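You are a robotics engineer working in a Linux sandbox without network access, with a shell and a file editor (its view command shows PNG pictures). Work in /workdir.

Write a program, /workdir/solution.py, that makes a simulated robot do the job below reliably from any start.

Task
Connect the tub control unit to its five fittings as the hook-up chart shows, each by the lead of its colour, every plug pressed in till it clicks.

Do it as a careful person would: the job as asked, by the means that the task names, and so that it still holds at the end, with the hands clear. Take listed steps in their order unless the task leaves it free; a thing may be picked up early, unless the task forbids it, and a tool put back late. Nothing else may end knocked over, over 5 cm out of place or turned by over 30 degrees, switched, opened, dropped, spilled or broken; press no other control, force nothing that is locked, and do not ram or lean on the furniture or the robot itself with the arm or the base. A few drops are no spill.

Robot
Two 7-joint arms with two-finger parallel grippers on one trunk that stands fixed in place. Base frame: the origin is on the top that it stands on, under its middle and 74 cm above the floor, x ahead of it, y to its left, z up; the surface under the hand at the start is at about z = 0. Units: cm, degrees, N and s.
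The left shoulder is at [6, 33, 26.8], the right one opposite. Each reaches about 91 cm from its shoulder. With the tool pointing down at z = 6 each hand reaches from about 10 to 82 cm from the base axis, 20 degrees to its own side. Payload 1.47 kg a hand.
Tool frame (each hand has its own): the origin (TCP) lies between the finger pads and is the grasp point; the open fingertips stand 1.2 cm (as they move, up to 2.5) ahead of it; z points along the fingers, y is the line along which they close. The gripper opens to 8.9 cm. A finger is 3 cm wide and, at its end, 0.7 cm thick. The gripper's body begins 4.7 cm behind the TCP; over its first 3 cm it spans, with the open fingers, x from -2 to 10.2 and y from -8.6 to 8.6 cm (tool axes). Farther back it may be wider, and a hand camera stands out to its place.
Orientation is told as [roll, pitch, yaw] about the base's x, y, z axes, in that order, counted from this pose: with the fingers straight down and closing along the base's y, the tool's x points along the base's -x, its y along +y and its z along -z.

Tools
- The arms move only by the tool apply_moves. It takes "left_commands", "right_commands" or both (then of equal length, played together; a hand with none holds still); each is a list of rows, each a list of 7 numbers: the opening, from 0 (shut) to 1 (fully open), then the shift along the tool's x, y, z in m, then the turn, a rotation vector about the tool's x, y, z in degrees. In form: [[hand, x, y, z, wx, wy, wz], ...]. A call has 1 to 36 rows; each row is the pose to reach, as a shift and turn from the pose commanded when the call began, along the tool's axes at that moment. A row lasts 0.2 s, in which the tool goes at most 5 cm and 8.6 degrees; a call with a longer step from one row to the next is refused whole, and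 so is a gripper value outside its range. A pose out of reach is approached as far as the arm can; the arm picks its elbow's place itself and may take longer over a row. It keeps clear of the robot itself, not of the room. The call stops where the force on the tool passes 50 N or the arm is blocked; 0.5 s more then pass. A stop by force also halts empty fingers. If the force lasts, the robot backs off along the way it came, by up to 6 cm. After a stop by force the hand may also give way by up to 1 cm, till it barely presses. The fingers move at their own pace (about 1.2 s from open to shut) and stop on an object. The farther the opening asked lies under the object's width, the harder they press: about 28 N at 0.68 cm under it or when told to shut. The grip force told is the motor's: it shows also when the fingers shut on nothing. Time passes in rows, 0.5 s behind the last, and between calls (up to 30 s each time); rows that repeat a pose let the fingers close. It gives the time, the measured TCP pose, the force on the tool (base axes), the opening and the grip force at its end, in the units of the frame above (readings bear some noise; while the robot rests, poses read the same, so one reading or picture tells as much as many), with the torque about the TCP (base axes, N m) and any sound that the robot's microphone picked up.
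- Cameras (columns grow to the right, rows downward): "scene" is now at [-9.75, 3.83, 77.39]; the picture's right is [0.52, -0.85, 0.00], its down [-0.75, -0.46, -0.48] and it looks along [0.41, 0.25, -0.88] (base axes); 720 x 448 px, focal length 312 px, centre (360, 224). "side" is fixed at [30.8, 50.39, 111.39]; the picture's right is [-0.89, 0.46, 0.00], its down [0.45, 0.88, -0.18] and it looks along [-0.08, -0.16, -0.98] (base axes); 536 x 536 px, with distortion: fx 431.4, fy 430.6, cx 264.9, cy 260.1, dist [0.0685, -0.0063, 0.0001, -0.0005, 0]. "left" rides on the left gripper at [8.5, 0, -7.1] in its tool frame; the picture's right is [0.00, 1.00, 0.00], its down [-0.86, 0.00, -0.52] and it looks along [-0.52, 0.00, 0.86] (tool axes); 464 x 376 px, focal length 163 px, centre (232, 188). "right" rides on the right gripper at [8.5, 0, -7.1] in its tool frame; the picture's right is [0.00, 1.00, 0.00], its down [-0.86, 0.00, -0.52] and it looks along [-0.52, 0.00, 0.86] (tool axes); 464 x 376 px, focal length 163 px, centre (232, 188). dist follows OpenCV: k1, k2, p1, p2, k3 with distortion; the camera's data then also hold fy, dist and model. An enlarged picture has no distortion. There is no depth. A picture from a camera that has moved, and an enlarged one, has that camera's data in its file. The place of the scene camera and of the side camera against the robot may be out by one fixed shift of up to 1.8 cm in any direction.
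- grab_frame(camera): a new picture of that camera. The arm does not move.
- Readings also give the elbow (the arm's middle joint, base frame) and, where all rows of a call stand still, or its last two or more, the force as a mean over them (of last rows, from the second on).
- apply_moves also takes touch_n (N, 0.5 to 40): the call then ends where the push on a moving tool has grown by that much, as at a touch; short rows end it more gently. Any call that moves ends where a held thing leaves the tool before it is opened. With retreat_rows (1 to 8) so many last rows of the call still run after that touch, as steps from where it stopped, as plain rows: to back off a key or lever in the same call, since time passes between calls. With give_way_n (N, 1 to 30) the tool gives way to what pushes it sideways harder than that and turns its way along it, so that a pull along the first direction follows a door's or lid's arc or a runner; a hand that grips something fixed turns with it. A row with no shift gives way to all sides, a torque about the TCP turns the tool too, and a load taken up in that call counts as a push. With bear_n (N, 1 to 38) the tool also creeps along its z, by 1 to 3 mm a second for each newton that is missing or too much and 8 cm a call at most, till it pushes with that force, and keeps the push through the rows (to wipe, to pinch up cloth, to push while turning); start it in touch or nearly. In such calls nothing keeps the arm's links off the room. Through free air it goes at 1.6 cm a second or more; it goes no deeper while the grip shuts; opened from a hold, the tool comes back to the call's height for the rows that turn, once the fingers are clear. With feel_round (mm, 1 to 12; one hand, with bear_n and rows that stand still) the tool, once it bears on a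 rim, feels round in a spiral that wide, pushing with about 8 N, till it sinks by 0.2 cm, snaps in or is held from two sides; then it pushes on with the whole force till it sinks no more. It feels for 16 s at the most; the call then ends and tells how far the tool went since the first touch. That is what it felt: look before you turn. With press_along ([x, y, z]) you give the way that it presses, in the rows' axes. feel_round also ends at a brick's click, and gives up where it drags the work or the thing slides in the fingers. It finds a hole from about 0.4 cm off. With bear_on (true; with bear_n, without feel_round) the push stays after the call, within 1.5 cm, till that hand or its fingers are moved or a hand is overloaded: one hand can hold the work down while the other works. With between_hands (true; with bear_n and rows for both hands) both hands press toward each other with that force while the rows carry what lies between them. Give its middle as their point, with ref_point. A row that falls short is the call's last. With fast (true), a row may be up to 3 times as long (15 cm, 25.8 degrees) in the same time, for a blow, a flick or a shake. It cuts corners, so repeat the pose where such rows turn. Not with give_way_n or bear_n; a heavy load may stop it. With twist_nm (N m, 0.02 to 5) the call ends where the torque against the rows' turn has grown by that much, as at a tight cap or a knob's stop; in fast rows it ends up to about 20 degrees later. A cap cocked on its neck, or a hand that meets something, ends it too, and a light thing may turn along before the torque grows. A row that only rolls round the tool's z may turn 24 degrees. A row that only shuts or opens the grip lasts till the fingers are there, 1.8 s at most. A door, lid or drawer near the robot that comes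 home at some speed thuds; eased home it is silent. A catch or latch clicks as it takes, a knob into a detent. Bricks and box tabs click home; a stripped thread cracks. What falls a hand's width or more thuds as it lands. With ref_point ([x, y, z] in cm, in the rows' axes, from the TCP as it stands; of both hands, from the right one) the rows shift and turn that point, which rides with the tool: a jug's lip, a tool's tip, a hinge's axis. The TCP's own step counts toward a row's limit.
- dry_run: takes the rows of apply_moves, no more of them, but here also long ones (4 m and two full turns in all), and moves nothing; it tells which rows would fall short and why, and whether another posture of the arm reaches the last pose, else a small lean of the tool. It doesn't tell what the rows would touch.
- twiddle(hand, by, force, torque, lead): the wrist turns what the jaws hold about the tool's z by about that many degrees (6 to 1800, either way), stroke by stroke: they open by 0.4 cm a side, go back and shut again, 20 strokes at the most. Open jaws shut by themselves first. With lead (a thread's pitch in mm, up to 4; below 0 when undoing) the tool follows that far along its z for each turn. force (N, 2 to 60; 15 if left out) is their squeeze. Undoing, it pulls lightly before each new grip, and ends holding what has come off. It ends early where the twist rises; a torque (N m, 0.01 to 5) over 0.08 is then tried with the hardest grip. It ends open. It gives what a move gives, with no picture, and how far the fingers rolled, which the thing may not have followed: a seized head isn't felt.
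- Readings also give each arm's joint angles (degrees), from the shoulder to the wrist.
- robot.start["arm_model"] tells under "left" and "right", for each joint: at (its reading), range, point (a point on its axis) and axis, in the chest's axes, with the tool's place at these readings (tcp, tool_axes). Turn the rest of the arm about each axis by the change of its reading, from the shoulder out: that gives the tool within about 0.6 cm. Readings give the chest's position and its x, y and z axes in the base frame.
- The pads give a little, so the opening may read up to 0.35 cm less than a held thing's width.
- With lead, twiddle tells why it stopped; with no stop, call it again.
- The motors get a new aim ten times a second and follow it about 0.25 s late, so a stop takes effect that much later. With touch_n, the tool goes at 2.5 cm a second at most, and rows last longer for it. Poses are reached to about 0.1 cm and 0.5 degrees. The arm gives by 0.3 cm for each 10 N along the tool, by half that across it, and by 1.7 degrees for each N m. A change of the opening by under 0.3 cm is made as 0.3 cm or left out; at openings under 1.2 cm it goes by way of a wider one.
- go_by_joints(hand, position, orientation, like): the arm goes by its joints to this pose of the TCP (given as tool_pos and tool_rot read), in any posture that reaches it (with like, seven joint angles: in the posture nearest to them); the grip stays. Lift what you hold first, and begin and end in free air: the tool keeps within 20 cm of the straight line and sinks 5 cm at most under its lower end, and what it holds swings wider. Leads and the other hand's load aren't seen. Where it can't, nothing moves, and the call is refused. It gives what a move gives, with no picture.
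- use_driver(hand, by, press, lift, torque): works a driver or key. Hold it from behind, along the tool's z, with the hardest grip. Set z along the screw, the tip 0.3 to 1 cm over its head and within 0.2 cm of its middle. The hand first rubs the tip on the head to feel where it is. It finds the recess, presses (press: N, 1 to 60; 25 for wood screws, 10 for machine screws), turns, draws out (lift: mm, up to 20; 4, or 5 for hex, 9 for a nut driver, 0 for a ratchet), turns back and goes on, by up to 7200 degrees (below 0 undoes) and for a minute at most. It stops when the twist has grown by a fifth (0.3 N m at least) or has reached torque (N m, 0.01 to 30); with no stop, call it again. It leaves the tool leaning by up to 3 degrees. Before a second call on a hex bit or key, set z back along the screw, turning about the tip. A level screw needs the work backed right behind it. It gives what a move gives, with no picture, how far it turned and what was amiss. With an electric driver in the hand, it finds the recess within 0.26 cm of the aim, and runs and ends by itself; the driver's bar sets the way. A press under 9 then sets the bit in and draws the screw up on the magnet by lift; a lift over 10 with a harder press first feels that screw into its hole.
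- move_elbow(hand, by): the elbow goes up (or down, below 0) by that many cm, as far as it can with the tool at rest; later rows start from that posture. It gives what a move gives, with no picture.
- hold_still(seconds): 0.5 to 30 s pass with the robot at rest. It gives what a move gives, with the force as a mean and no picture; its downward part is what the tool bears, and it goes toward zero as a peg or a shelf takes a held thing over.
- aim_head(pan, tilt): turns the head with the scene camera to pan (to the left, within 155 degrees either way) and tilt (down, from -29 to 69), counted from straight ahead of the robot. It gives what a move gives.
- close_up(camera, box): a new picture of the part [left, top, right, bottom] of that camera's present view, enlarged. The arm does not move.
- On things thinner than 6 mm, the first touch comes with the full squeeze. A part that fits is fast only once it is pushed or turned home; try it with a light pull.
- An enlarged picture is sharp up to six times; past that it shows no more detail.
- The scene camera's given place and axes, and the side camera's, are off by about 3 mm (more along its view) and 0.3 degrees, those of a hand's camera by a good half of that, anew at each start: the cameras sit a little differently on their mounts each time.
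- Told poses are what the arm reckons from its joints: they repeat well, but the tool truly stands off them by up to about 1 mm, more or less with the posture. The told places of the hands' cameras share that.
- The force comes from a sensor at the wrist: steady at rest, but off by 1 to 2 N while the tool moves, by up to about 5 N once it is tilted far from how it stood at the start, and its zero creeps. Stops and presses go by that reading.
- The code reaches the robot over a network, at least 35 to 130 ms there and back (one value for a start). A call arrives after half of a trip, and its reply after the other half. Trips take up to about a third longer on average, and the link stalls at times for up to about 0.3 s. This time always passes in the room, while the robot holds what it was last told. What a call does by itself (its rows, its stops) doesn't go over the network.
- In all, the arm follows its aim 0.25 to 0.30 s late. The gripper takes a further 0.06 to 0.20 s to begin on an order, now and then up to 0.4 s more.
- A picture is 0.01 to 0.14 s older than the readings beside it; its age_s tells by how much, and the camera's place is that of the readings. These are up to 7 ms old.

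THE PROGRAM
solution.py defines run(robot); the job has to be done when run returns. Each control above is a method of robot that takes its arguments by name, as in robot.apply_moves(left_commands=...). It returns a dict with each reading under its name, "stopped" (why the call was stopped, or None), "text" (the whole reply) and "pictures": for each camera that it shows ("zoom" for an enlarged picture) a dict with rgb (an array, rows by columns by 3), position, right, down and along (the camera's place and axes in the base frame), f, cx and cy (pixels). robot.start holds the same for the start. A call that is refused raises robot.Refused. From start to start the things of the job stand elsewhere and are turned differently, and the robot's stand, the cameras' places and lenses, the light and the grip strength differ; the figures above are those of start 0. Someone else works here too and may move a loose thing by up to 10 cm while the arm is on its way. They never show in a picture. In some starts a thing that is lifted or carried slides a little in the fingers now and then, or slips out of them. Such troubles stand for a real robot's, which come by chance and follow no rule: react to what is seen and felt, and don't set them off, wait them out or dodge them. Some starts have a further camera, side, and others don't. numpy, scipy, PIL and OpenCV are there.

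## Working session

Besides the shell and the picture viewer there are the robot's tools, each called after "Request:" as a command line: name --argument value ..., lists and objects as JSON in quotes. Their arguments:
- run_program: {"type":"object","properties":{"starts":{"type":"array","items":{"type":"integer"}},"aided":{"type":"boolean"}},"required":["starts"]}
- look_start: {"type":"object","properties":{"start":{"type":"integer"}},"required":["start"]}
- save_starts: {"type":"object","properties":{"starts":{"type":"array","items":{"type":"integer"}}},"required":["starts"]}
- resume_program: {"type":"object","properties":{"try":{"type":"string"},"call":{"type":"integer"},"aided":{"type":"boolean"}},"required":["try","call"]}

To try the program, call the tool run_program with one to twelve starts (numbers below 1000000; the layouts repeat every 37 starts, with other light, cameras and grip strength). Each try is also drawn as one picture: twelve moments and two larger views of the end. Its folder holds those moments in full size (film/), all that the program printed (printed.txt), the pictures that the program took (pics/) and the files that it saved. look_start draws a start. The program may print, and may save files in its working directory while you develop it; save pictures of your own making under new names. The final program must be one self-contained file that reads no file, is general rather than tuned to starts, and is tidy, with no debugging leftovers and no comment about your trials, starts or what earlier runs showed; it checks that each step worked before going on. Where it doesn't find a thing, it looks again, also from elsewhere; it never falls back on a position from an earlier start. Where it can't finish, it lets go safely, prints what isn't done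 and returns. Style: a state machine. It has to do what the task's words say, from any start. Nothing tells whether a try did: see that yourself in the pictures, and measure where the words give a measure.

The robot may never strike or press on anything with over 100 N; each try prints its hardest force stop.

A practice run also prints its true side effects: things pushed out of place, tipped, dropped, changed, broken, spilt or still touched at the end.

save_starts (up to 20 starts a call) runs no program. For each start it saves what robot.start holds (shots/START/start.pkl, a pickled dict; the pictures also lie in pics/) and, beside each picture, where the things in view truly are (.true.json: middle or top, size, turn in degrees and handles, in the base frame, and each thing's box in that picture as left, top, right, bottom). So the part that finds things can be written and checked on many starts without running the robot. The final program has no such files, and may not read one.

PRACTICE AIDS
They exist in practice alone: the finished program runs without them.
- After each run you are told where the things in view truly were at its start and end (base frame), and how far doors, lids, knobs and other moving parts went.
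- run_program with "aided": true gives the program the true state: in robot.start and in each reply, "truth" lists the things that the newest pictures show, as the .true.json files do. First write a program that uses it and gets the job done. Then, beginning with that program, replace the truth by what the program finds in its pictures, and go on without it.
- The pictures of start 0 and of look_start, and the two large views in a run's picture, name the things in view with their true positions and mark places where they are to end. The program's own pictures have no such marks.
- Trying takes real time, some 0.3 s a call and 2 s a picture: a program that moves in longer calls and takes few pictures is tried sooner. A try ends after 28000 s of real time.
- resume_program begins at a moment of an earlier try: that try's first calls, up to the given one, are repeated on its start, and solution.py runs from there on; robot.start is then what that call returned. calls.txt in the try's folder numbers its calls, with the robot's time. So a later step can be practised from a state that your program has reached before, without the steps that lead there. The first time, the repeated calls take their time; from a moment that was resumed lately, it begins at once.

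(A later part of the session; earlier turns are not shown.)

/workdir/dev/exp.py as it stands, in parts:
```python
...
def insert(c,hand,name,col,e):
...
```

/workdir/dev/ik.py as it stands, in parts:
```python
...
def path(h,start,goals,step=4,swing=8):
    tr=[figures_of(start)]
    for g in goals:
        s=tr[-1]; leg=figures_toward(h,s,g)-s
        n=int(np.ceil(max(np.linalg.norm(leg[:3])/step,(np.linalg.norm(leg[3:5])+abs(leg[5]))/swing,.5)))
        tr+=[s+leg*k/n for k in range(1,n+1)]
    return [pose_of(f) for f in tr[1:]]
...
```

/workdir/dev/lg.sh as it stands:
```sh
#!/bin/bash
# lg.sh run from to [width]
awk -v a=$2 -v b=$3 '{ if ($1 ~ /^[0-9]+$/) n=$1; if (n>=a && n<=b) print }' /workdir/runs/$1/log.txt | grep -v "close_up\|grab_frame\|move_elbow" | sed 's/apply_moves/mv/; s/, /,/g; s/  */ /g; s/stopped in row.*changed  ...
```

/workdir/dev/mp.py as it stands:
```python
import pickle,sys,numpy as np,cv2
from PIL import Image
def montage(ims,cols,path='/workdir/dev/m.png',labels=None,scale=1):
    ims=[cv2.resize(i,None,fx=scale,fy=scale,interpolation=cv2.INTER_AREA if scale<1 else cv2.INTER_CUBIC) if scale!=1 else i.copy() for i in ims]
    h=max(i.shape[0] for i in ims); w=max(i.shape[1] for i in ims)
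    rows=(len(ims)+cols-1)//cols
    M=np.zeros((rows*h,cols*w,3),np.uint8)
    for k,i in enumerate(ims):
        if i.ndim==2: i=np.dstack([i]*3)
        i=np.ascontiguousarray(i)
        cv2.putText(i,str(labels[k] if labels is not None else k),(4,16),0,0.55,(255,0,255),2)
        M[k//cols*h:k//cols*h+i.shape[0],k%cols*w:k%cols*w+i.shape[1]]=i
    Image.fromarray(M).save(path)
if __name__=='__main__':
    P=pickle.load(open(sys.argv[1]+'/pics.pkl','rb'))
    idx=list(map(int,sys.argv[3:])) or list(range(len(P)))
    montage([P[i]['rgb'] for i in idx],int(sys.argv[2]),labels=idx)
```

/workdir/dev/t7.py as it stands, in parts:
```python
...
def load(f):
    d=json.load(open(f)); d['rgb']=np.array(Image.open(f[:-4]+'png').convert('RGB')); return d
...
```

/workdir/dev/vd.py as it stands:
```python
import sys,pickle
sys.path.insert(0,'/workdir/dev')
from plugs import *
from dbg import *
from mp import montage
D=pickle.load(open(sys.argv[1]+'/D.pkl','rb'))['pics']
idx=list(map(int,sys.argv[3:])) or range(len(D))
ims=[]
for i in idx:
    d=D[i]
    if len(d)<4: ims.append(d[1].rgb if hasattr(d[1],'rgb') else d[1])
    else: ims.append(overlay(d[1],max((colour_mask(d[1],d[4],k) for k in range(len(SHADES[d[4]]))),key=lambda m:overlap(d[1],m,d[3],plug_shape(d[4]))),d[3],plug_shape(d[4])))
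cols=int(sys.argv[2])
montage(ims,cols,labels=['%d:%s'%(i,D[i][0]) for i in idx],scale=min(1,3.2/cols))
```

```bash
cd /workdir; python3 -c "
import sys,pickle; sys.path.insert(0,'dev')
from mp import montage
import cv2
ims=pickle.load(open('runs/033_start33/ims.pkl','rb'))
ims=[cv2.resize(i,(520,400)) for i in ims]
montage([ims[i] for i in (2,4,6,3,5,7)],3)"
```

```text
(no output)
```

View /workdir/dev/m.png

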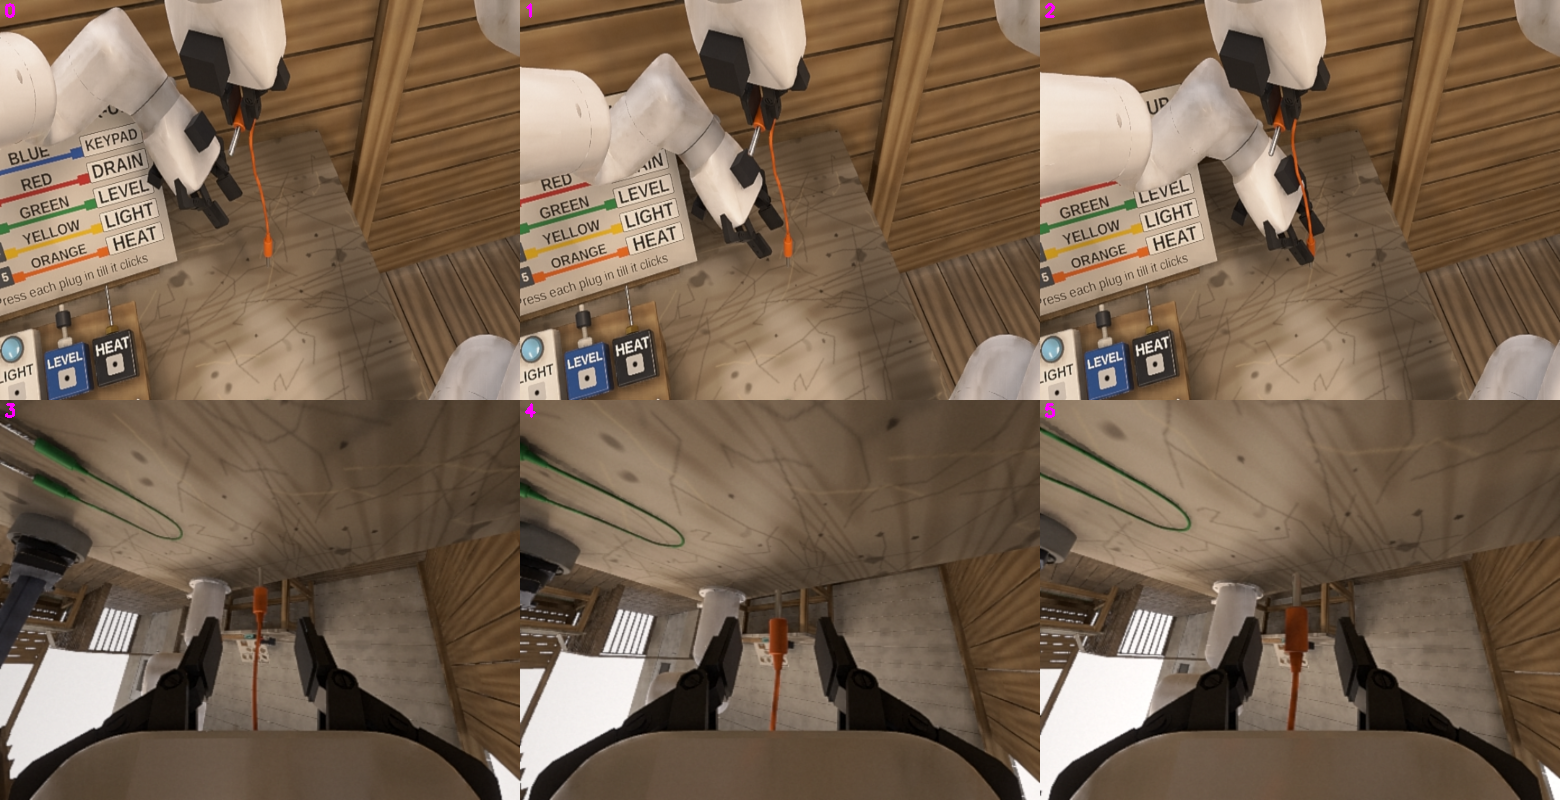

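```bash
cd /workdir; grep -E "# \[|SETBACK" runs/030_start11/log.txt | tail -42 | tr -s ' ' | tr '\n' ';'; echo; ls runs/030_start11/pics | grep png | tail -75 | tr '\n' ' '; ls runs/030_start11/film
```

```text
 # SETBACK made; # [469 t811 r2762] recover green; # [469 t811 r2762] plug_fitting green; # SETBACK made; # [470 t812 r2766] recover green; # [470 t812 r2766] plug_fitting green; # SETBACK made; # [471 t813 r2769] recover green; # [474 t838 r2856] unplug green; # [485 t861 r2961] take green; # [507 t895 r3071] plug_port green; # SETBACK the plug did not click; # [537 t952 r3322] recover green; # [537 t952 r3322] let_hang green; # [545 t978 r3403] take green; # [560 t995 r3449] plug_port green; # SETBACK the plug did not click; # [591 t1040 r3646] recover green; # [591 t1040 r3646] let_hang green; # [598 t1065 r3725] take green; # [613 t1084 r3772] plug_port green; # SETBACK the plug did not click; # [646 t1130 r3969] recover green; # [646 t1130 r3969] let_hang green; # [653 t1155 r4046] take green; # [668 t1174 r4092] plug_port green; # SETBACK the plug did not click; # [702 t1222 r4300] recover green; # [702 t1222 r4300] let_hang green; # [709 t1246 r4357] take green; # [724 t1264 r4393] plug_port green; # SETBACK the plug did not click; # [756 t1311 r4538] recover green; # [756 t1311 r4538] give_up green; # [767 t1365 r4661] pick yellow; # [780 t1390 r4695] take yellow; # [798 t1418 r4763] let_hang yellow; # [803 t1438 r4808] take yellow; # [819 t1457 r4839] plug_port yellow; # [844 t1505 r4959] plug_fitting yellow; # [864 t1541 r5020] inspect yellow; # [867 t1546 r5026] finish ;
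566_zoom.png 588_zoom.png 598_left.png 600_zoom.png 601_zoom.png 602_zoom.png 604_left.png 605_zoom.png 606_zoom.png 607_zoom.png 612_zoom.png 620_zoom.png 621_zoom.png 644_zoom.png 653_left.png 654_zoom.png 655_zoom.png 656_zoom.png 658_left.png 659_zoom.png 660_zoom.png 661_zoom.png 666_zoom.png 675_zoom.png 676_zoom.png 700_zoom.png 710_left.png 711_zoom.png 712_zoom.png 713_zoom.png 715_left.png 716_zoom.png 717_zoom.png 718_zoom.png 723_zoom.png 731_zoom.png 732_zoom.png 758_zoom.png 767_left.png 768_zoom.png 769_zoom.png 770_zoom.png 772_left.png 773_zoom.png 774_zoom.png 775_zoom.png 780_zoom.png 788_zoom.png 789_zoom.png 813_zoom.png 829_left.png 832_zoom.png 834_zoom.png 843_right.png 844_zoom.png 845_zoom.png 846_zoom.png 848_right.png 849_zoom.png 850_zoom.png 851_zoom.png 856_zoom.png 865_left.png 866_zoom.png 867_zoom.png 868_zoom.png 870_left.png 871_zoom.png 872_zoom.png 873_zoom.png 878_zoom.png 886_zoom.png 887_zoom.png 907_zoom.png 927_zoom.png 00_0s.png
01_42s.png
02_104s.png
03_149s.png
04_217s.png
05_360s.png
06_503s.png
07_775s.png
08_933s.png
09_1089s.png
10_1352s.png
11_1550s.png
```

```bash
cd /workdir; dev/lg.sh 030_start11 568 591 150 | grep -v fit; python3 -c "
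import sys; sys.path.insert(0,'dev')
from mp import montage
import cv2,numpy as np
from PIL import Image
R='runs/030_start11/'
ims=[np.array(Image.open(R+f).convert('RGB')) for f in ('film/08_933s.png','film/09_1089s.png','film/11_1550s.png','pics/927_zoom.png')]
print([i.shape for i in ims])
montage([cv2.resize(i,(760,480)) for i in ims],2)"
```

```text
570 mv t1012.6 | l n9 p[17.18,30.05,11.85] F[-0.1,0.1,-0.0] w1.48 q[-6,-67,28,176,20,84,-11] 
571 mv t1014.0 | l n4 p[18.04,29.92,12.17] F[-0.1,-0.0,-0.2] w1.48 q[-7,-64,28,175,20,83,-11] 
572 mv t1015.6 | l n5 p[18.13,29.95,12.05] F[-0.1,0.0,-0.2] w1.48 q[-8,-63,28,175,20,82,-12] 
573 mv t1018.1 | l n16 p[18.86,29.95,10.41] F[1.1,-0.8,-3.3] w1.48 q[-9,-59,31,176,22,76,-12] TOUCH
574 hold_still t1019.2 
575 mv t1020.4 | l n3 p[18.99,29.89,10.24] F[-3.3,0.8,3.3] w1.48 q[-9,-57,31,175,22,76,-12] 
576 mv t1021.6 | l n3 p[19.11,29.96,9.93] F[-3.2,-1.8,3.4] w1.48 q[-9,-57,31,176,22,74,-12] 
577 mv t1022.8 | l n3 p[19.19,29.91,9.75] F[-5.8,1.1,9.4] w1.48 q[-9,-56,32,176,22,74,-12] 
578 mv t1024.0 | l n3 p[19.34,29.9,9.51] F[-6.7,0.7,11.2] w1.48 q[-9,-55,32,176,22,73,-12] 
579 mv t1025.1 | l n3 p[19.41,29.89,9.31] F[-7.0,0.2,11.8] w1.48 q[-10,-54,32,176,22,72,-12] 
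580 mv t1026.3 | l n3 p[19.48,29.91,9.17] F[-6.9,0.5,12.8] w1.48 q[-10,-54,33,176,23,71,-12] 
581 mv t1027.5 | l n3 p[19.53,29.9,9.09] F[-9.4,1.0,17.1] w1.48 q[-10,-53,33,176,23,71,-12] 
582 mv t1028.7 | l n3 p[19.58,29.91,9.05] F[-13.2,0.2,22.8] w1.48 q[-10,-52,33,176,22,71,-12] 
583 mv t1029.9 | l n3 p[19.62,29.9,9.0] F[-15.4,0.3,26.4] w1.48 q[-10,-52,33,176,22,71,-12] 
584 mv t1031.1 | l n3 p[19.64,29.89,8.94] F[-18.1,1.2,32.5] w1.48 q[-10,-52,33,176,22,70,-12] 
585 mv t1032.3 | l n3 p[19.72,29.91,8.72] F[-15.2,1.0,30.6] w1.48 q[-10,-52,33,176,23,70,-12] 
586 mv t1033.5 | l n3 p[19.8,29.92,8.66] F[-17.9,-0.4,34.7] w1.48 q[-10,-51,33,176,23,69,-12] 
587 mv t1034.7 | l n3 p[19.93,29.9,8.3] F[-12.4,0.8,29.0] w1.48 q[-10,-50,34,176,23,68,-12] 
588 mv t1035.9 | l n3 p[19.87,29.94,8.36] F[1.4,-2.6,4.0] w1.48 q[-10,-52,33,177,23,68,-12] 
589 mv t1038.9 | l n12 p[17.67,30.0,12.32] F[-0.1,0.1,-0.2] w1.48 q[-7,-65,28,175,19,84,-11] 
590 mv t1040.5 | l n5 p[18.49,29.92,17.59] F[-0.3,0.3,-0.2] w1.48 q[-15,-49,27,160,12,93,-14] 
 # SETBACK the plug did not click
 # [591 t1040 r3646] recover green
 # [591 t1040 r3646] let_hang green
[(400, 640, 3), (400, 640, 3), (400, 640, 3), (376, 464, 3)]
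```

View /workdir/dev/m.png

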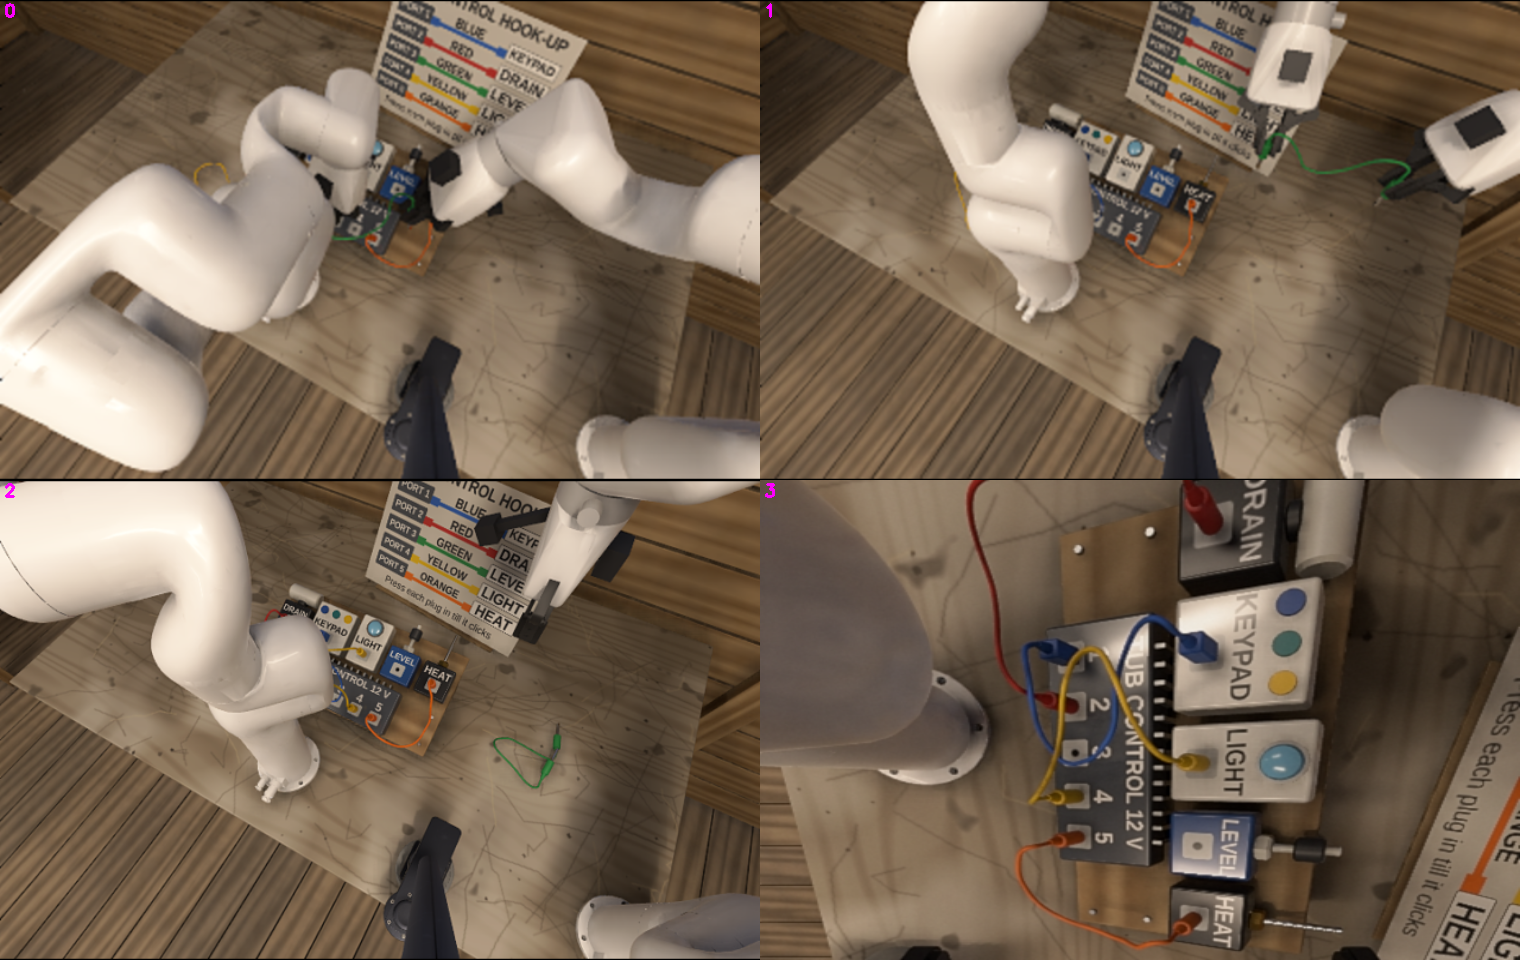

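```bash
cd /workdir; cat > dev/insp.py <<'E'
import sys,re,glob,os,cv2,numpy as np
sys.path.insert(0,'/workdir/dev')
from mp import montage
from PIL import Image
import json
k=int(sys.argv[1]); ims=[];lab=[]
for r in sorted(sum((glob.glob('/workdir/runs/'+a+'*') for a in sys.argv[2:]),[])):
    c=[]
    for f in sorted(glob.glob(r+'/pics/*_zoom.json'),key=lambda f:int(os.path.basename(f).split('_')[0])):
        j=json.load(open(f)); p=np.array(j['position'])
        if np.linalg.norm(p-[26,31.05,40.6])<1.5 or (abs(p[0]-26)<0.7 and 28<p[1]<33 and p[2]>39 and j['f']<900): c.append(f)
    if len(c)>k:
        im=np.array(Image.open(c[k].replace('.json','.png')).convert('RGB')); ims.append(im[:,60:400]); lab.append(r.split('/')[-1])
montage(ims,5,labels=lab,scale=0.92)
E
python3 dev/insp.py 2 030 031
```

```text
Traceback (most recent call last):
  File "/workdir/dev/insp.py", line 14, in <module>
    montage(ims,5,labels=lab,scale=0.92)
    ~~~~~~~^^^^^^^^^^^^^^^^^^^^^^^^^^^^^
  File "/workdir/dev/mp.py", line 5, in montage
    h=max(i.shape[0] for i in ims); w=max(i.shape[1] for i in ims)
ValueError: max() iterable argument is empty
```

View /workdir/dev/m.png

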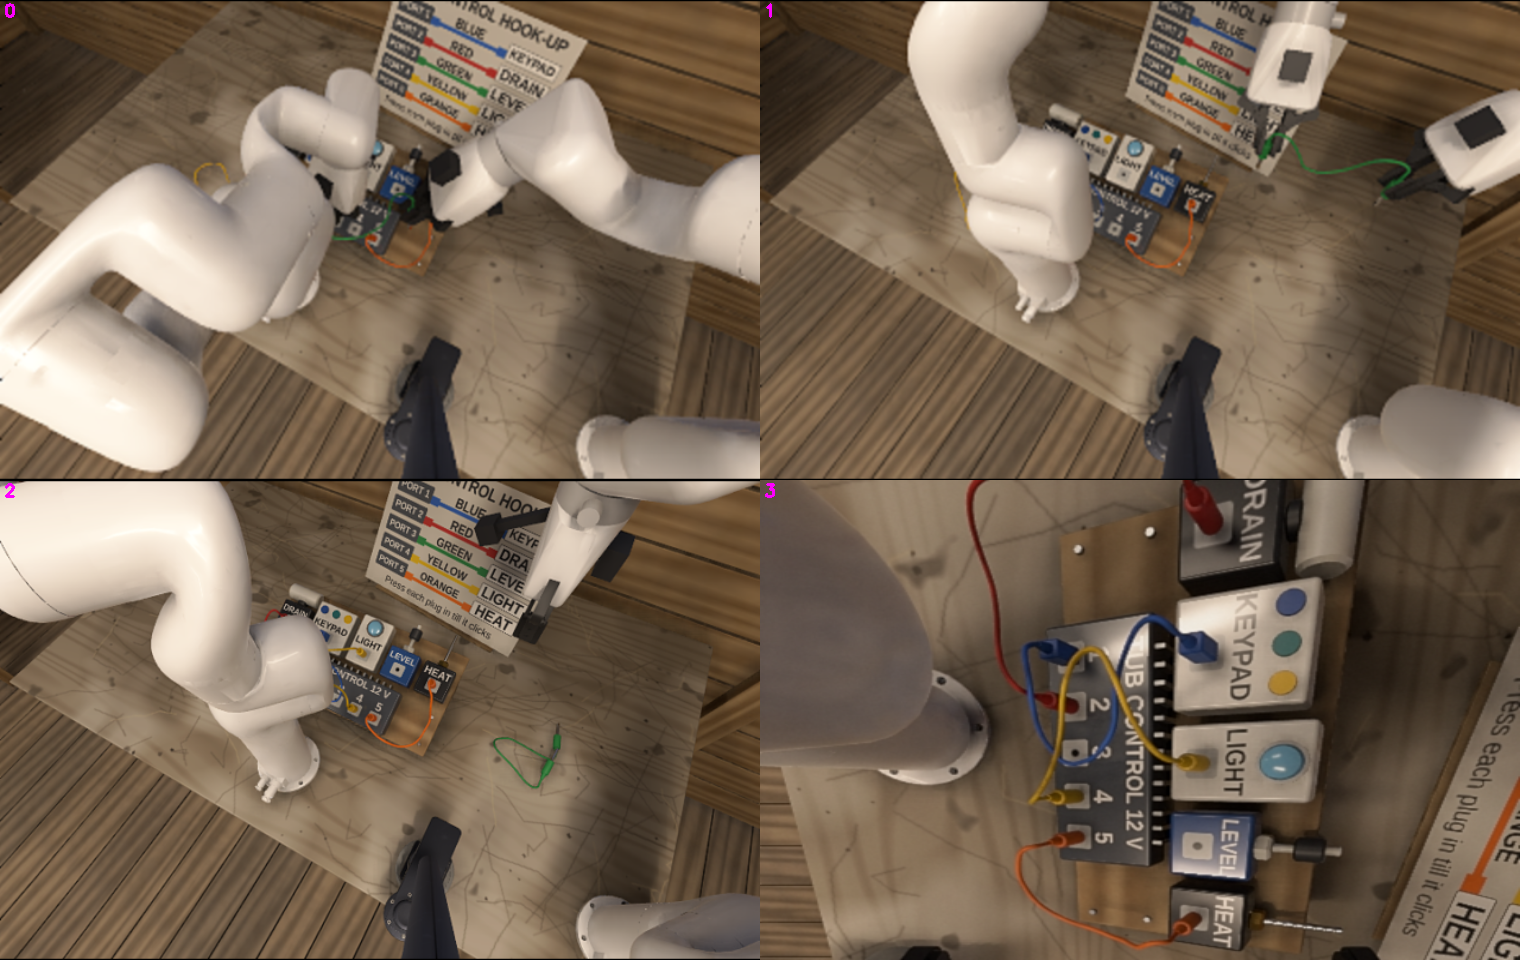

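```bash
cd /workdir; cat runs/030_start11/pics/927_zoom.json | tr -d ' \n'; echo; P=$(python3 -c "import json;print(json.load(open('runs/030_start11/pics/927_zoom.json'))['position'])"); sed -i "s/if np.linalg.norm(p-.*: c.append(f)/if np.linalg.norm(p-$P)<0.8: c.append(f)/" dev/insp.py; python3 dev/insp.py 2 030 031
```

```text
{"position":[26.03,27.52,44.99],"right":[1.0,0.0005,0.0003],"down":[0.0004,-0.9604,0.2784],"along":[0.0005,-0.2784,-0.9604],"f":276.0,"cx":233.2,"cy":315.0,"age_s":0.035}
```

View /workdir/dev/m.png

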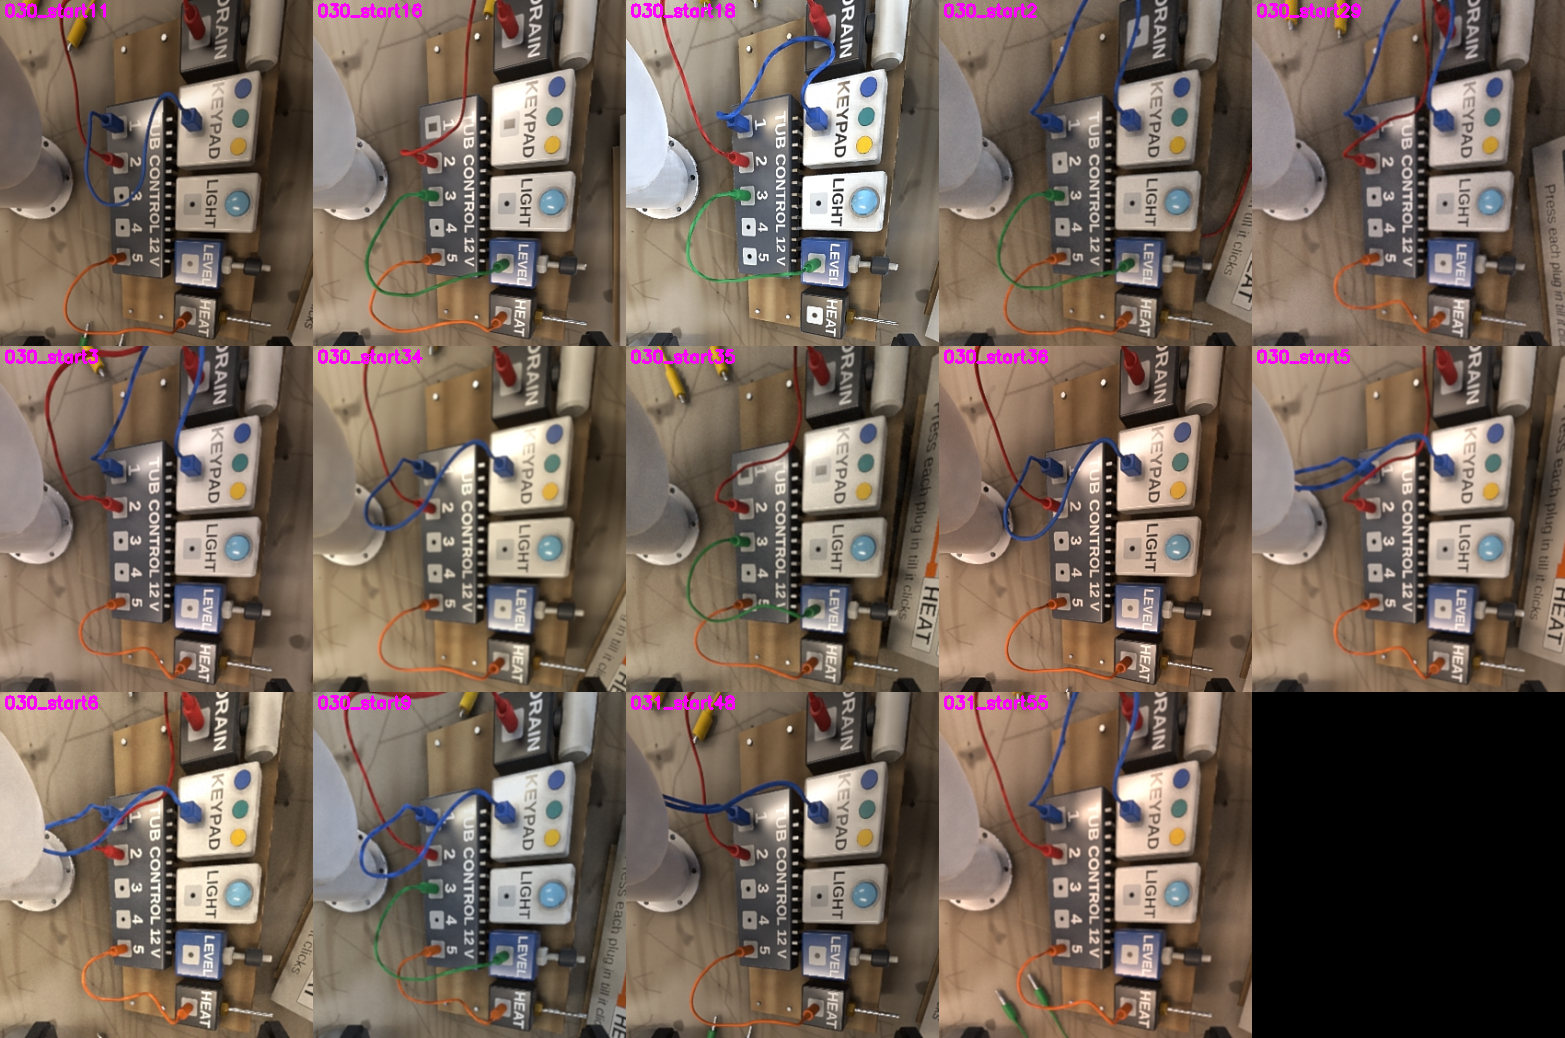

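```bash
cd /workdir; grep -E "# \[|SETBACK|FAULT" runs/030_start35/log.txt | sed -n 12,52p | tr -s ' ' | cut -c1-90 | tr '\n' ';'; echo; N=$(grep -B30 -m1 "SETBACK a pose was out of reach" runs/030_start35/log.txt | grep -E "^[0-9]+ " | tail -1 | cut -d' ' -f1); echo $N; dev/lg.sh 030_start35 $((N-22)) $((N+14)) 260 | grep -v "# fit"
```

```text
 # [151 t281 r1048] let_hang blue; # [156 t301 r1141] take blue; # [182 t332 r1252] plug_port blue; # [208 t384 r1558] plug_fitting blue; # FAULT: slip right; # SETBACK slipped (made); # [213 t394 r1592] recover blue; # [215 t400 r1603] unplug blue; # [226 t425 r1699] take blue; # SETBACK the plug hangs awkwardly; # [244 t452 r1815] recover blue; # [244 t452 r1815] take blue; # SETBACK the plug was taken by its narrow way; # [261 t476 r1889] recover blue; # [262 t478 r1893] take blue; # SETBACK the plug hangs awkwardly; # [276 t495 r1940] recover blue; # [276 t495 r1940] take blue; # SETBACK the plug was taken by its narrow way; # [293 t522 r2004] recover blue; # [300 t564 r2110] pick blue; # [314 t590 r2161] take blue; # [331 t613 r2221] let_hang blue; # [337 t638 r2287] take blue; # SETBACK a pose was out of reach; # [339 t640 r2294] recover blue; # [339 t640 r2294] take blue; # SETBACK a pose was out of reach; # [341 t642 r2301] recover blue; # [341 t642 r2301] take blue; # SETBACK a pose was out of reach; # [343 t644 r2306] recover blue; # [343 t644 r2306] take blue; # SETBACK a pose was out of reach; # [345 t646 r2312] recover blue; # [345 t646 r2312] take blue; # SETBACK a pose was out of reach; # [347 t648 r2318] recover blue; # [347 t648 r2318] give_up blue; # [349 t655 r2345] pick orange; # [363 t682 r2385] take orange;
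339
317 mv t600.6 | l n13 p[37.09,-3.19,30.68] F[-0.7,-2.4,-0.7] w8.86 q[44,-19,-2,136,42,41,109] 
322 mv t605.3 | l n16 p[43.71,-12.09,34.95] F[-2.3,-2.2,-1.0] w8.86 q[37,27,-4,68,41,95,75] 
327 dry_run every row is in reach
328 mv t609.3 | l n10 p[39.93,-13.66,23.94] F[-2.6,-3.4,-1.2] w5.04 q[38,27,-6,93,59,84,84] 
329 mv t611.1 | l n6 p[38.39,-17.09,24.89] F[-2.2,-3.2,-1.3] w5.04 q[41,27,-4,91,60,82,87] 
330 mv t613.1 | l n2 p[38.37,-17.08,24.88] F[-2.3,-3.1,-1.3] w1.68 q[41,27,-4,91,60,82,87] 
 # [331 t613 r2221] let_hang blue
332 mv t618.0 | l n19 p[38.7,-4.97,32.24] F[-1.9,-2.4,-1.4] w1.71 q[36,2,-4,106,39,77,49] | r n19 p[34.19,-19.78,29.24] F[0.4,-0.3,-0.3] w1.47 q[22,-35,13,139,-11,75,90] 
333 mv t622.8 | l n21 p[39.42,-12.24,42.85] F[-0.4,-1.0,-0.8] w1.71 q[46,4,8,85,-2,73,5] | r n21 p[33.01,-18.81,24.49] F[0.6,-0.0,0.0] w1.47 q[22,-35,15,146,-10,68,94] 
334 mv t624.6 | r n2 p[33.01,-18.81,24.49] F[0.5,-0.2,-0.3] w5.00 q[22,-35,15,146,-10,68,94] 
335 mv t626.2 | r n5 p[31.49,-26.76,29.47] F[0.3,-0.6,-0.1] w5.00 q[21,-48,6,147,-14,78,83] 
337 hold_still t637.6 
 # [337 t638 r2287] take blue
338 mv t639.0 | r n16 p[35.0,-22.6,29.01] F[0.1,0.2,-0.2] w8.89 q[24,-29,0,133,-6,81,71] right: row 4 (row 4: the arm would meet the other arm; short by 1.8 cm and 6.0 degrees)
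339 hold_still t640.1 
 # SETBACK a pose was out of reach
 # [339 t640 r2294] recover blue
 # [339 t640 r2294] take blue
340 mv t640.9 | r n13 p[34.98,-22.62,29.01] F[0.0,0.2,-0.3] w8.89 q[24,-29,0,133,-6,81,71] right: row 1 (row 1: the arm would meet the other arm; short by 1.8 cm and 6.0 degrees)
341 hold_still t642.0 
 # SETBACK a pose was out of reach
 # [341 t642 r2301] recover blue
 # [341 t642 r2301] take blue
342 mv t642.8 | r n13 p[34.98,-22.62,29.01] F[0.1,0.2,-0.3] w8.89 q[24,-29,0,133,-6,81,71] right: row 1 (row 1: the arm would meet the other arm; short by 1.8 cm and 6.0 degrees)
343 hold_still t643.8 
 # SETBACK a pose was out of reach
 # [343 t644 r2306] recover blue
 # [343 t644 r2306] take blue
344 mv t644.6 | r n13 p[34.98,-22.62,29.01] F[0.2,0.2,-0.2] w8.89 q[24,-29,0,133,-6,81,71] right: row 1 (row 1: the arm would meet the other arm; short by 1.8 cm and 6.0 degrees)
345 hold_still t645.7 
 # SETBACK a pose was out of reach
 # [345 t646 r2312] recover blue
 # [345 t646 r2312] take blue
346 mv t646.5 | r n13 p[34.98,-22.62,29.01] F[0.0,0.2,-0.3] w8.89 q[24,-29,0,133,-6,81,71] right: row 1 (row 1: the arm would meet the other arm; short by 1.8 cm and 6.0 degrees)
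347 hold_still t647.6 
 # SETBACK a pose was out of reach
 # [347 t648 r2318] recover blue
 # [347 t648 r2318] give_up blue
348 mv t653.6 | l n20 p[36.0,-12.71,31.28] F[0.6,0.7,-1.0] w1.71 q[47,3,10,103,-2,61,8] TOUCH
349 mv t655.0 | l n2 p[36.03,-12.7,31.35] F[0.5,0.1,-1.1] w3.46 q[47,3,10,103,-2,61,8] heard: thud
 # [349 t655 r2345] pick orange
350 go_by_joints t657.7 | l n0 p[31.93,62.06,36.02] F[-0.8,0.1,0.0] w3.46 q[-46,-17,-2,113,0,84,42] 
351 mv t659.5 | l n2 p[32.0,61.99,36.0] F[-0.8,-0.0,0.1] w8.89 q[-46,-17,-2,113,0,84,42] 
352 go_by_joints t662.4 | r n0 p[31.95,1.99,36.02] F[0.1,0.2,-0.1] w8.89 q[48,-8,5,104,0,84,-37] 
```

```bash
cd /workdir; grep -E "# \[|SETBACK|FAULT" runs/030_start16/log.txt | tr -s ' ' | sed 's/ t[0-9]* r[0-9]*//; s/# //' | grep -v recover | cut -c1-60 | tr '\n' ';'; echo; grep -E "fit .* pick" runs/030_start16/log.txt | cut -c1-175 | head -32
```

```text
 [0] survey ; [20] read_chart ; [23] pick red; [35] take red; FAULT: slip left; SETBACK slipped (made); [42] pick red; SETBACK the fingers met something on the way down; [55] pick red; SETBACK the fingers met something on the way down; [68] pick red; SETBACK the fingers did not close on the plug; [82] pick red; [96] take red; [113] let_hang red; [119] take red; [134] plug_port red; [160] plug_fitting red; [182] inspect red; [185] pick blue; [197] take blue; FAULT: slip left; SETBACK slipped (made); [204] pick blue; SETBACK there is no room round the plug; [215] pick blue; SETBACK there is no room round the plug; [226] pick blue; SETBACK there is no room round the plug; [236] pick blue; SETBACK there is no room round the plug; [247] pick blue; SETBACK the plug is not where it was; [257] pick blue; SETBACK there is no room round the plug; [268] pick blue; SETBACK there is no room round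 the plug; [278] pick blue; SETBACK there is no room round the plug; [289] pick blue; SETBACK there is no room round the plug; [299] give_up blue; [299] pick orange; [312] take orange; FAULT: slip right; SETBACK slipped (made); [318] pick orange; SETBACK the fingers met something on the way down; [331] pick orange; SETBACK the fingers met something on the way down; [343] pick orange; SETBACK the fingers did not close on the plug; [357] pick orange; SETBACK the fingers met something on the way down; [370] pick orange; SETBACK the fingers met something on the way down; [382] pick orange; SETBACK the fingers met something on the way down; [394] pick orange; SETBACK the plug is not where it was; [404] pick orange; [418] take orange; [435] let_hang orange; [441] take orange; [456] plug_port orange; [484] plug_fitting orange; [507] inspect orange; [510] pick green; SETBACK the fingers met something on the way down; [522] pick green; SETBACK the fingers met something on the way down; [534] pick green; [547] take green; [564] let_hang green; [570] take green; [585] plug_port green; [614] plug_fitting green; [638] inspect green; [641] pick yellow; [653] take yellow; [672] let_hang yellow; [677] take yellow; [693] plug_port yellow; [717] plug_fitting yellow; [738] inspect yellow; [741] finish ;
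   # fit 0 pick red q0.95 mid [47.21 49.63  0.72] ax [-0.49 -0.87  0.07] wide -29 d [ 0.03 -0.01 -0.04] [-1. -4.  4.] TRUE-mine [ 0.02  0.04 -0.01] yaw 151.0 tilt 90 (mine 94)
   # fit 2 pick red q0.91 mid [34.34 -5.63  1.  ] ax [-0.19  0.98 -0.05] wide -169 d [-0.25 -0.04  0.3 ] [ 7.  3. -4.] TRUE-mine [ 0.31 -0.   -0.07] yaw -169.0 tilt 90 (mine 8
   # fit 4 pick red q0.91 mid [34.3  -5.89  1.05] ax [-0.24  0.97  0.08] wide -166 d [-0.3  -0.05 -0.03] [ 4. -4. -2.] TRUE-mine [ 0.35 -0.1   0.14] yaw -168.0 tilt 90 (mine 9
   # fit 6 pick red q0.92 mid [34.28 -5.7   0.97] ax [-0.23  0.97 -0.04] wide -167 d [-0.22 -0.06  0.05] [ 5.  2. -3.] TRUE-mine [0.27 0.02 0.01] yaw -167.0 tilt 90 (mine 88)
   # fit 8 pick red q0.92 mid [34.29 -5.96  0.94] ax [-0.28  0.96  0.08] wide -164 d [-0.19 -0.01 -0.08] [ 2. -5. -4.] TRUE-mine [ 0.25 -0.03  0.23] yaw -165.0 tilt 90 (mine 9
   # fit 29 pick blue q0.95 mid [38.05 63.53  0.92] ax [-0.04 -1.    0.02] wide -2 d [-0.17 -0.2  -0.24] [ 8. -1. -3.] TRUE-mine [0.12 0.06 0.08] yaw 178.0 tilt 90 (mine 91)
   # fit 31 pick blue q0.91 mid [31.47 -6.03  1.29] ax [-0.3   0.95 -0.04] wide -165 d [-0.54 -0.07  0.34] [ 1.  2. 39.] TRUE-mine [ 0.12 -0.15 -0.02] yaw -162.0 tilt 89 (mine
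   # fit 33 pick blue q0.94 mid [31.49 -6.12  1.19] ax [-0.3   0.95  0.01] wide -162 d [-0.44  0.03  0.11] [ 0. -0. 41.] TRUE-mine [ 0.03 -0.1   0.06] yaw -162.0 tilt 89 (mine
   # fit 35 pick blue q0.93 mid [31.49 -6.06  1.28] ax [-0.29  0.95 -0.08] wide -167 d [-0.53 -0.04  0.23] [ 3.  4. 38.] TRUE-mine [ 0.12 -0.13  0.02] yaw -162.0 tilt 89 (mine
   # fit 37 pick blue q0.93 mid [31.55 -6.22  1.25] ax [-0.3   0.95 -0.01] wide -163 d [-0.5  -0.11  0.07] [ 1.  0. 42.] TRUE-mine [ 0.1  -0.12  0.18] yaw -162.0 tilt 89 (mine
   # fit 39 pick blue q0.31 mid [31.52 -6.08  1.65] ax [-0.3   0.95 -0.01] wide -162 d [-0.9  -0.07  0.31] [  0.   1. -39.] TRUE-mine [0.43 0.34 0.04] yaw -162.0 tilt 89 (mine
   # fit 41 pick blue q0.87 mid [31.43 -6.12  1.36] ax [-0.3   0.95  0.03] wide -161 d [-0.61  0.06  0.21] [-0. -2. 37.] TRUE-mine [ 0.14 -0.24  0.03] yaw -162.0 tilt 89 (mine
   # fit 43 pick blue q0.88 mid [31.47 -6.02  1.2 ] ax [-0.29  0.95 -0.05] wide -165 d [-0.45  0.01  0.53] [ 2.  3. 40.] TRUE-mine [ 0.05 -0.09 -0.03] yaw -162.0 tilt 89 (mine
   # fit 45 pick blue q0.94 mid [31.49 -6.15  1.21] ax [-0.3   0.95  0.01] wide -162 d [-0.46  0.05  0.1 ] [ 0. -1. 41.] TRUE-mine [ 0.05 -0.11  0.09] yaw -162.0 tilt 89 (mine
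   # fit 47 pick blue q0.89 mid [31.48 -6.05  1.52] ax [-0.31  0.95 -0.05] wide -164 d [-0.77  0.06  0.28] [ 1.  3. 37.] TRUE-mine [ 0.31 -0.27  0.01] yaw -162.0 tilt 89 (mine
   # fit 49 pick orange q0.91 mid [40.56 -5.71  0.88] ax [ 0.44  0.9  -0.05] wide 154 d [-0.13  0.05  0.16] [ -4.   2. -13.] TRUE-mine [0.01 0.1  0.07] yaw -26.0 tilt 90 (mine
   # fit 51 pick orange q0.88 mid [ 41.63 -17.3    1.06] ax [ 0.62  0.78 -0.08] wide 142 d [-0.31  0.5   0.58] [-4.  4. -2.] TRUE-mine [ 0.19 -0.01  0.02] yaw -39.0 tilt 88 (m
   # fit 53 pick orange q0.88 mid [ 40.44 -15.6    1.  ] ax [ 0.87  0.5  -0.04] wide 120 d [-0.25  0.06  0.06] [ 6.  2. -4.] TRUE-mine [0.26 0.07 0.02] yaw -60.0 tilt 90 (mine
   # fit 55 pick orange q0.70 mid [ 41.02 -18.3    1.61] ax [-0.81 -0.58  0.06] wide -56 d [-0.86 -0.56 -0.35] [  1.  -3. -31.] TRUE-mine [ 0.81  0.01 -2.94] yaw -41.0 tilt 85
   # fit 57 pick orange q0.93 mid [ 41.87 -17.77   1.11] ax [ 0.64  0.77 -0.01] wide 141 d [-0.36  0.52  0.34] [ -3.  -0. -34.] TRUE-mine [0.25 0.16 0.23] yaw -41.0 tilt 84 (m
   # fit 59 pick orange q0.89 mid [ 42.03 -17.66   0.89] ax [ 0.64  0.75 -0.18] wide 140 d [-0.14  0.47  0.46] [-2. 10. -3.] TRUE-mine [-0.08  0.06  0.05] yaw -41.0 tilt 84 (m
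   # fit 61 pick orange q0.85 mid [ 40.59 -15.61   0.83] ax [ 0.91  0.41 -0.05] wide 116 d [-0.08  0.03  0.09] [ 11.   5. -20.] TRUE-mine [-0.04  0.07 -0.09] yaw -65.0 tilt 90
   # fit 63 pick orange q0.00 mid [ 42.19 -18.23   0.75] ax [0.67 0.74 0.  ] wide 138 d [0. 0. 0.] [0. 0. 0.] TRUE-mine [-0.05  0.65  0.44] yaw -41.0 tilt 85 (mine 90)
   # fit 65 pick orange q0.93 mid [ 41.88 -17.71   1.11] ax [ 0.64  0.77 -0.01] wide 141 d [-0.36  0.49  0.22] [ -3.   0. -24.] TRUE-mine [0.26 0.15 0.27] yaw -41.0 tilt 85 (m
   # fit 86 pick green q0.86 mid [30.89 -8.2   1.  ] ax [-1.    0.05 -0.04] wide -92 d [-0.25 -0.14 -0.05] [ -9.   0. -26.] TRUE-mine [0.17 0.02 0.01] yaw -90.0 tilt 81 (mine 
   # fit 88 pick green q0.83 mid [30.86 -8.16  1.2 ] ax [-0.98  0.06 -0.18] wide -90 d [-0.45 -0.14  0.03] [-10.   8. -22.] TRUE-mine [ 0.28 -0.01 -0.07] yaw -91.0 tilt 81 (mi
   # fit 90 pick green q0.85 mid [31.05 -8.21  1.17] ax [-1.    0.04 -0.06] wide -91 d [-0.42 -0.08 -0.07] [-10.   2. -15.] TRUE-mine [ 0.34 -0.09  0.08] yaw -91.0 tilt 81 (mi
   # fit 111 pick yellow q0.94 mid [28.63 54.91  0.74] ax [-0.29 -0.95  0.09] wide -17 d [ 0.01 -0.26 -0.15] [-1. -5.  3.] TRUE-mine [ 0.02  0.01 -0.11] yaw 162.0 tilt 90 (min
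```

```bash
cd /workdir; python3 dev/vd.py runs/030_start16 5 3 5 7 9 32 34 52 54 56 58 60 64 66 87 91; dev/lg.sh 030_start16 50 84 150 | grep -v "# fit\|go_by\|dry_run"
```

```text
51 mv t86.5 | r n7 p[34.38,-6.06,14.96] F[0.0,0.1,-0.4] w3.55 q[46,-9,-2,140,-1,48,-64] 
53 mv t88.5 | r n6 p[34.26,-5.45,5.95] F[-0.2,-0.1,-0.5] w3.55 q[46,5,-1,142,-4,35,-53] 
54 mv t90.3 | r n6 p[34.29,-5.46,3.94] F[-0.2,-0.3,0.3] w3.55 q[46,8,-1,143,-4,30,-52] TOUCH
 # SETBACK the fingers met something on the way down
 # [54 t90 r281] recover red
55 mv t101.7 | r n20 p[34.23,-5.33,29.99] F[-0.3,-0.1,-0.3] w3.55 q[44,-15,1,120,-2,76,-55] 
 # [55 t102 r301] pick red
57 mv t104.6 | r n2 p[31.96,2.04,36.0] F[-0.2,-0.2,-0.3] w8.83 q[46,-8,7,104,1,84,-37] 
61 mv t108.9 | r n12 p[28.97,-3.91,34.85] F[0.2,0.1,0.0] w3.48 q[34,-22,14,118,5,83,49] 
62 mv t112.5 | r n15 p[26.71,-8.37,24.95] F[-0.2,-0.1,-0.5] w3.44 q[22,-33,23,141,13,70,110] 
64 mv t114.5 | r n7 p[34.21,-5.85,14.98] F[0.0,-0.0,-0.5] w3.44 q[16,-10,27,140,6,49,111] 
66 mv t116.3 | r n5 p[34.34,-6.1,6.04] F[-0.2,-0.2,-0.7] w3.44 q[15,3,27,147,5,29,114] 
67 mv t118.2 | r n6 p[34.41,-6.02,3.96] F[-0.5,-0.2,-0.1] w3.44 q[16,7,26,147,2,25,116] TOUCH
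 # SETBACK the fingers met something on the way down
 # [67 t118 r334] recover red
68 mv t129.8 | r n20 p[34.51,-6.34,29.99] F[-0.4,-0.1,-0.4] w3.44 q[15,-21,22,125,12,73,109] 
 # [68 t130 r357] pick red
70 mv t135.2 | r n2 p[31.97,2.03,35.98] F[-0.3,-0.2,-0.5] w8.88 q[46,-8,7,104,1,84,-38] 
74 mv t139.3 | r n11 p[26.61,-8.15,25.0] F[-0.2,0.1,-0.7] w3.48 q[48,-36,-6,148,11,62,-69] 
76 mv t141.4 | r n7 p[34.23,-5.76,15.02] F[0.1,0.2,-0.6] w3.48 q[50,-12,-12,145,17,42,-82] 
78 mv t143.2 | r n5 p[34.2,-5.43,6.21] F[0.0,0.2,-0.6] w3.48 q[52,2,-10,148,27,26,-86] 
79 mv t145.1 | r n5 p[34.28,-5.54,3.74] F[0.1,-0.1,0.7] w3.48 q[51,6,-9,148,34,23,-91] TOUCH
80 mv t146.7 | r n2 p[34.39,-5.5,4.09] F[-0.1,-0.8,3.7] w0.00 q[51,6,-9,148,33,23,-91] 
 # SETBACK the fingers did not close on the plug
 # [80 t147 r401] recover red
81 mv t148.7 | r n2 p[34.39,-5.5,4.12] F[-0.3,0.0,-0.1] w3.48 q[51,6,-9,148,33,23,-91] 
82 mv t160.1 | r n20 p[34.58,-6.44,29.62] F[-0.3,-0.2,-0.4] w3.48 q[45,-22,-8,129,10,68,-69] 
 # [82 t160 r430] pick red
84 mv t163.3 | r n2 p[31.96,2.03,36.01] F[-0.3,-0.2,-0.3] w8.88 q[48,-8,5,104,1,84,-37] 
```

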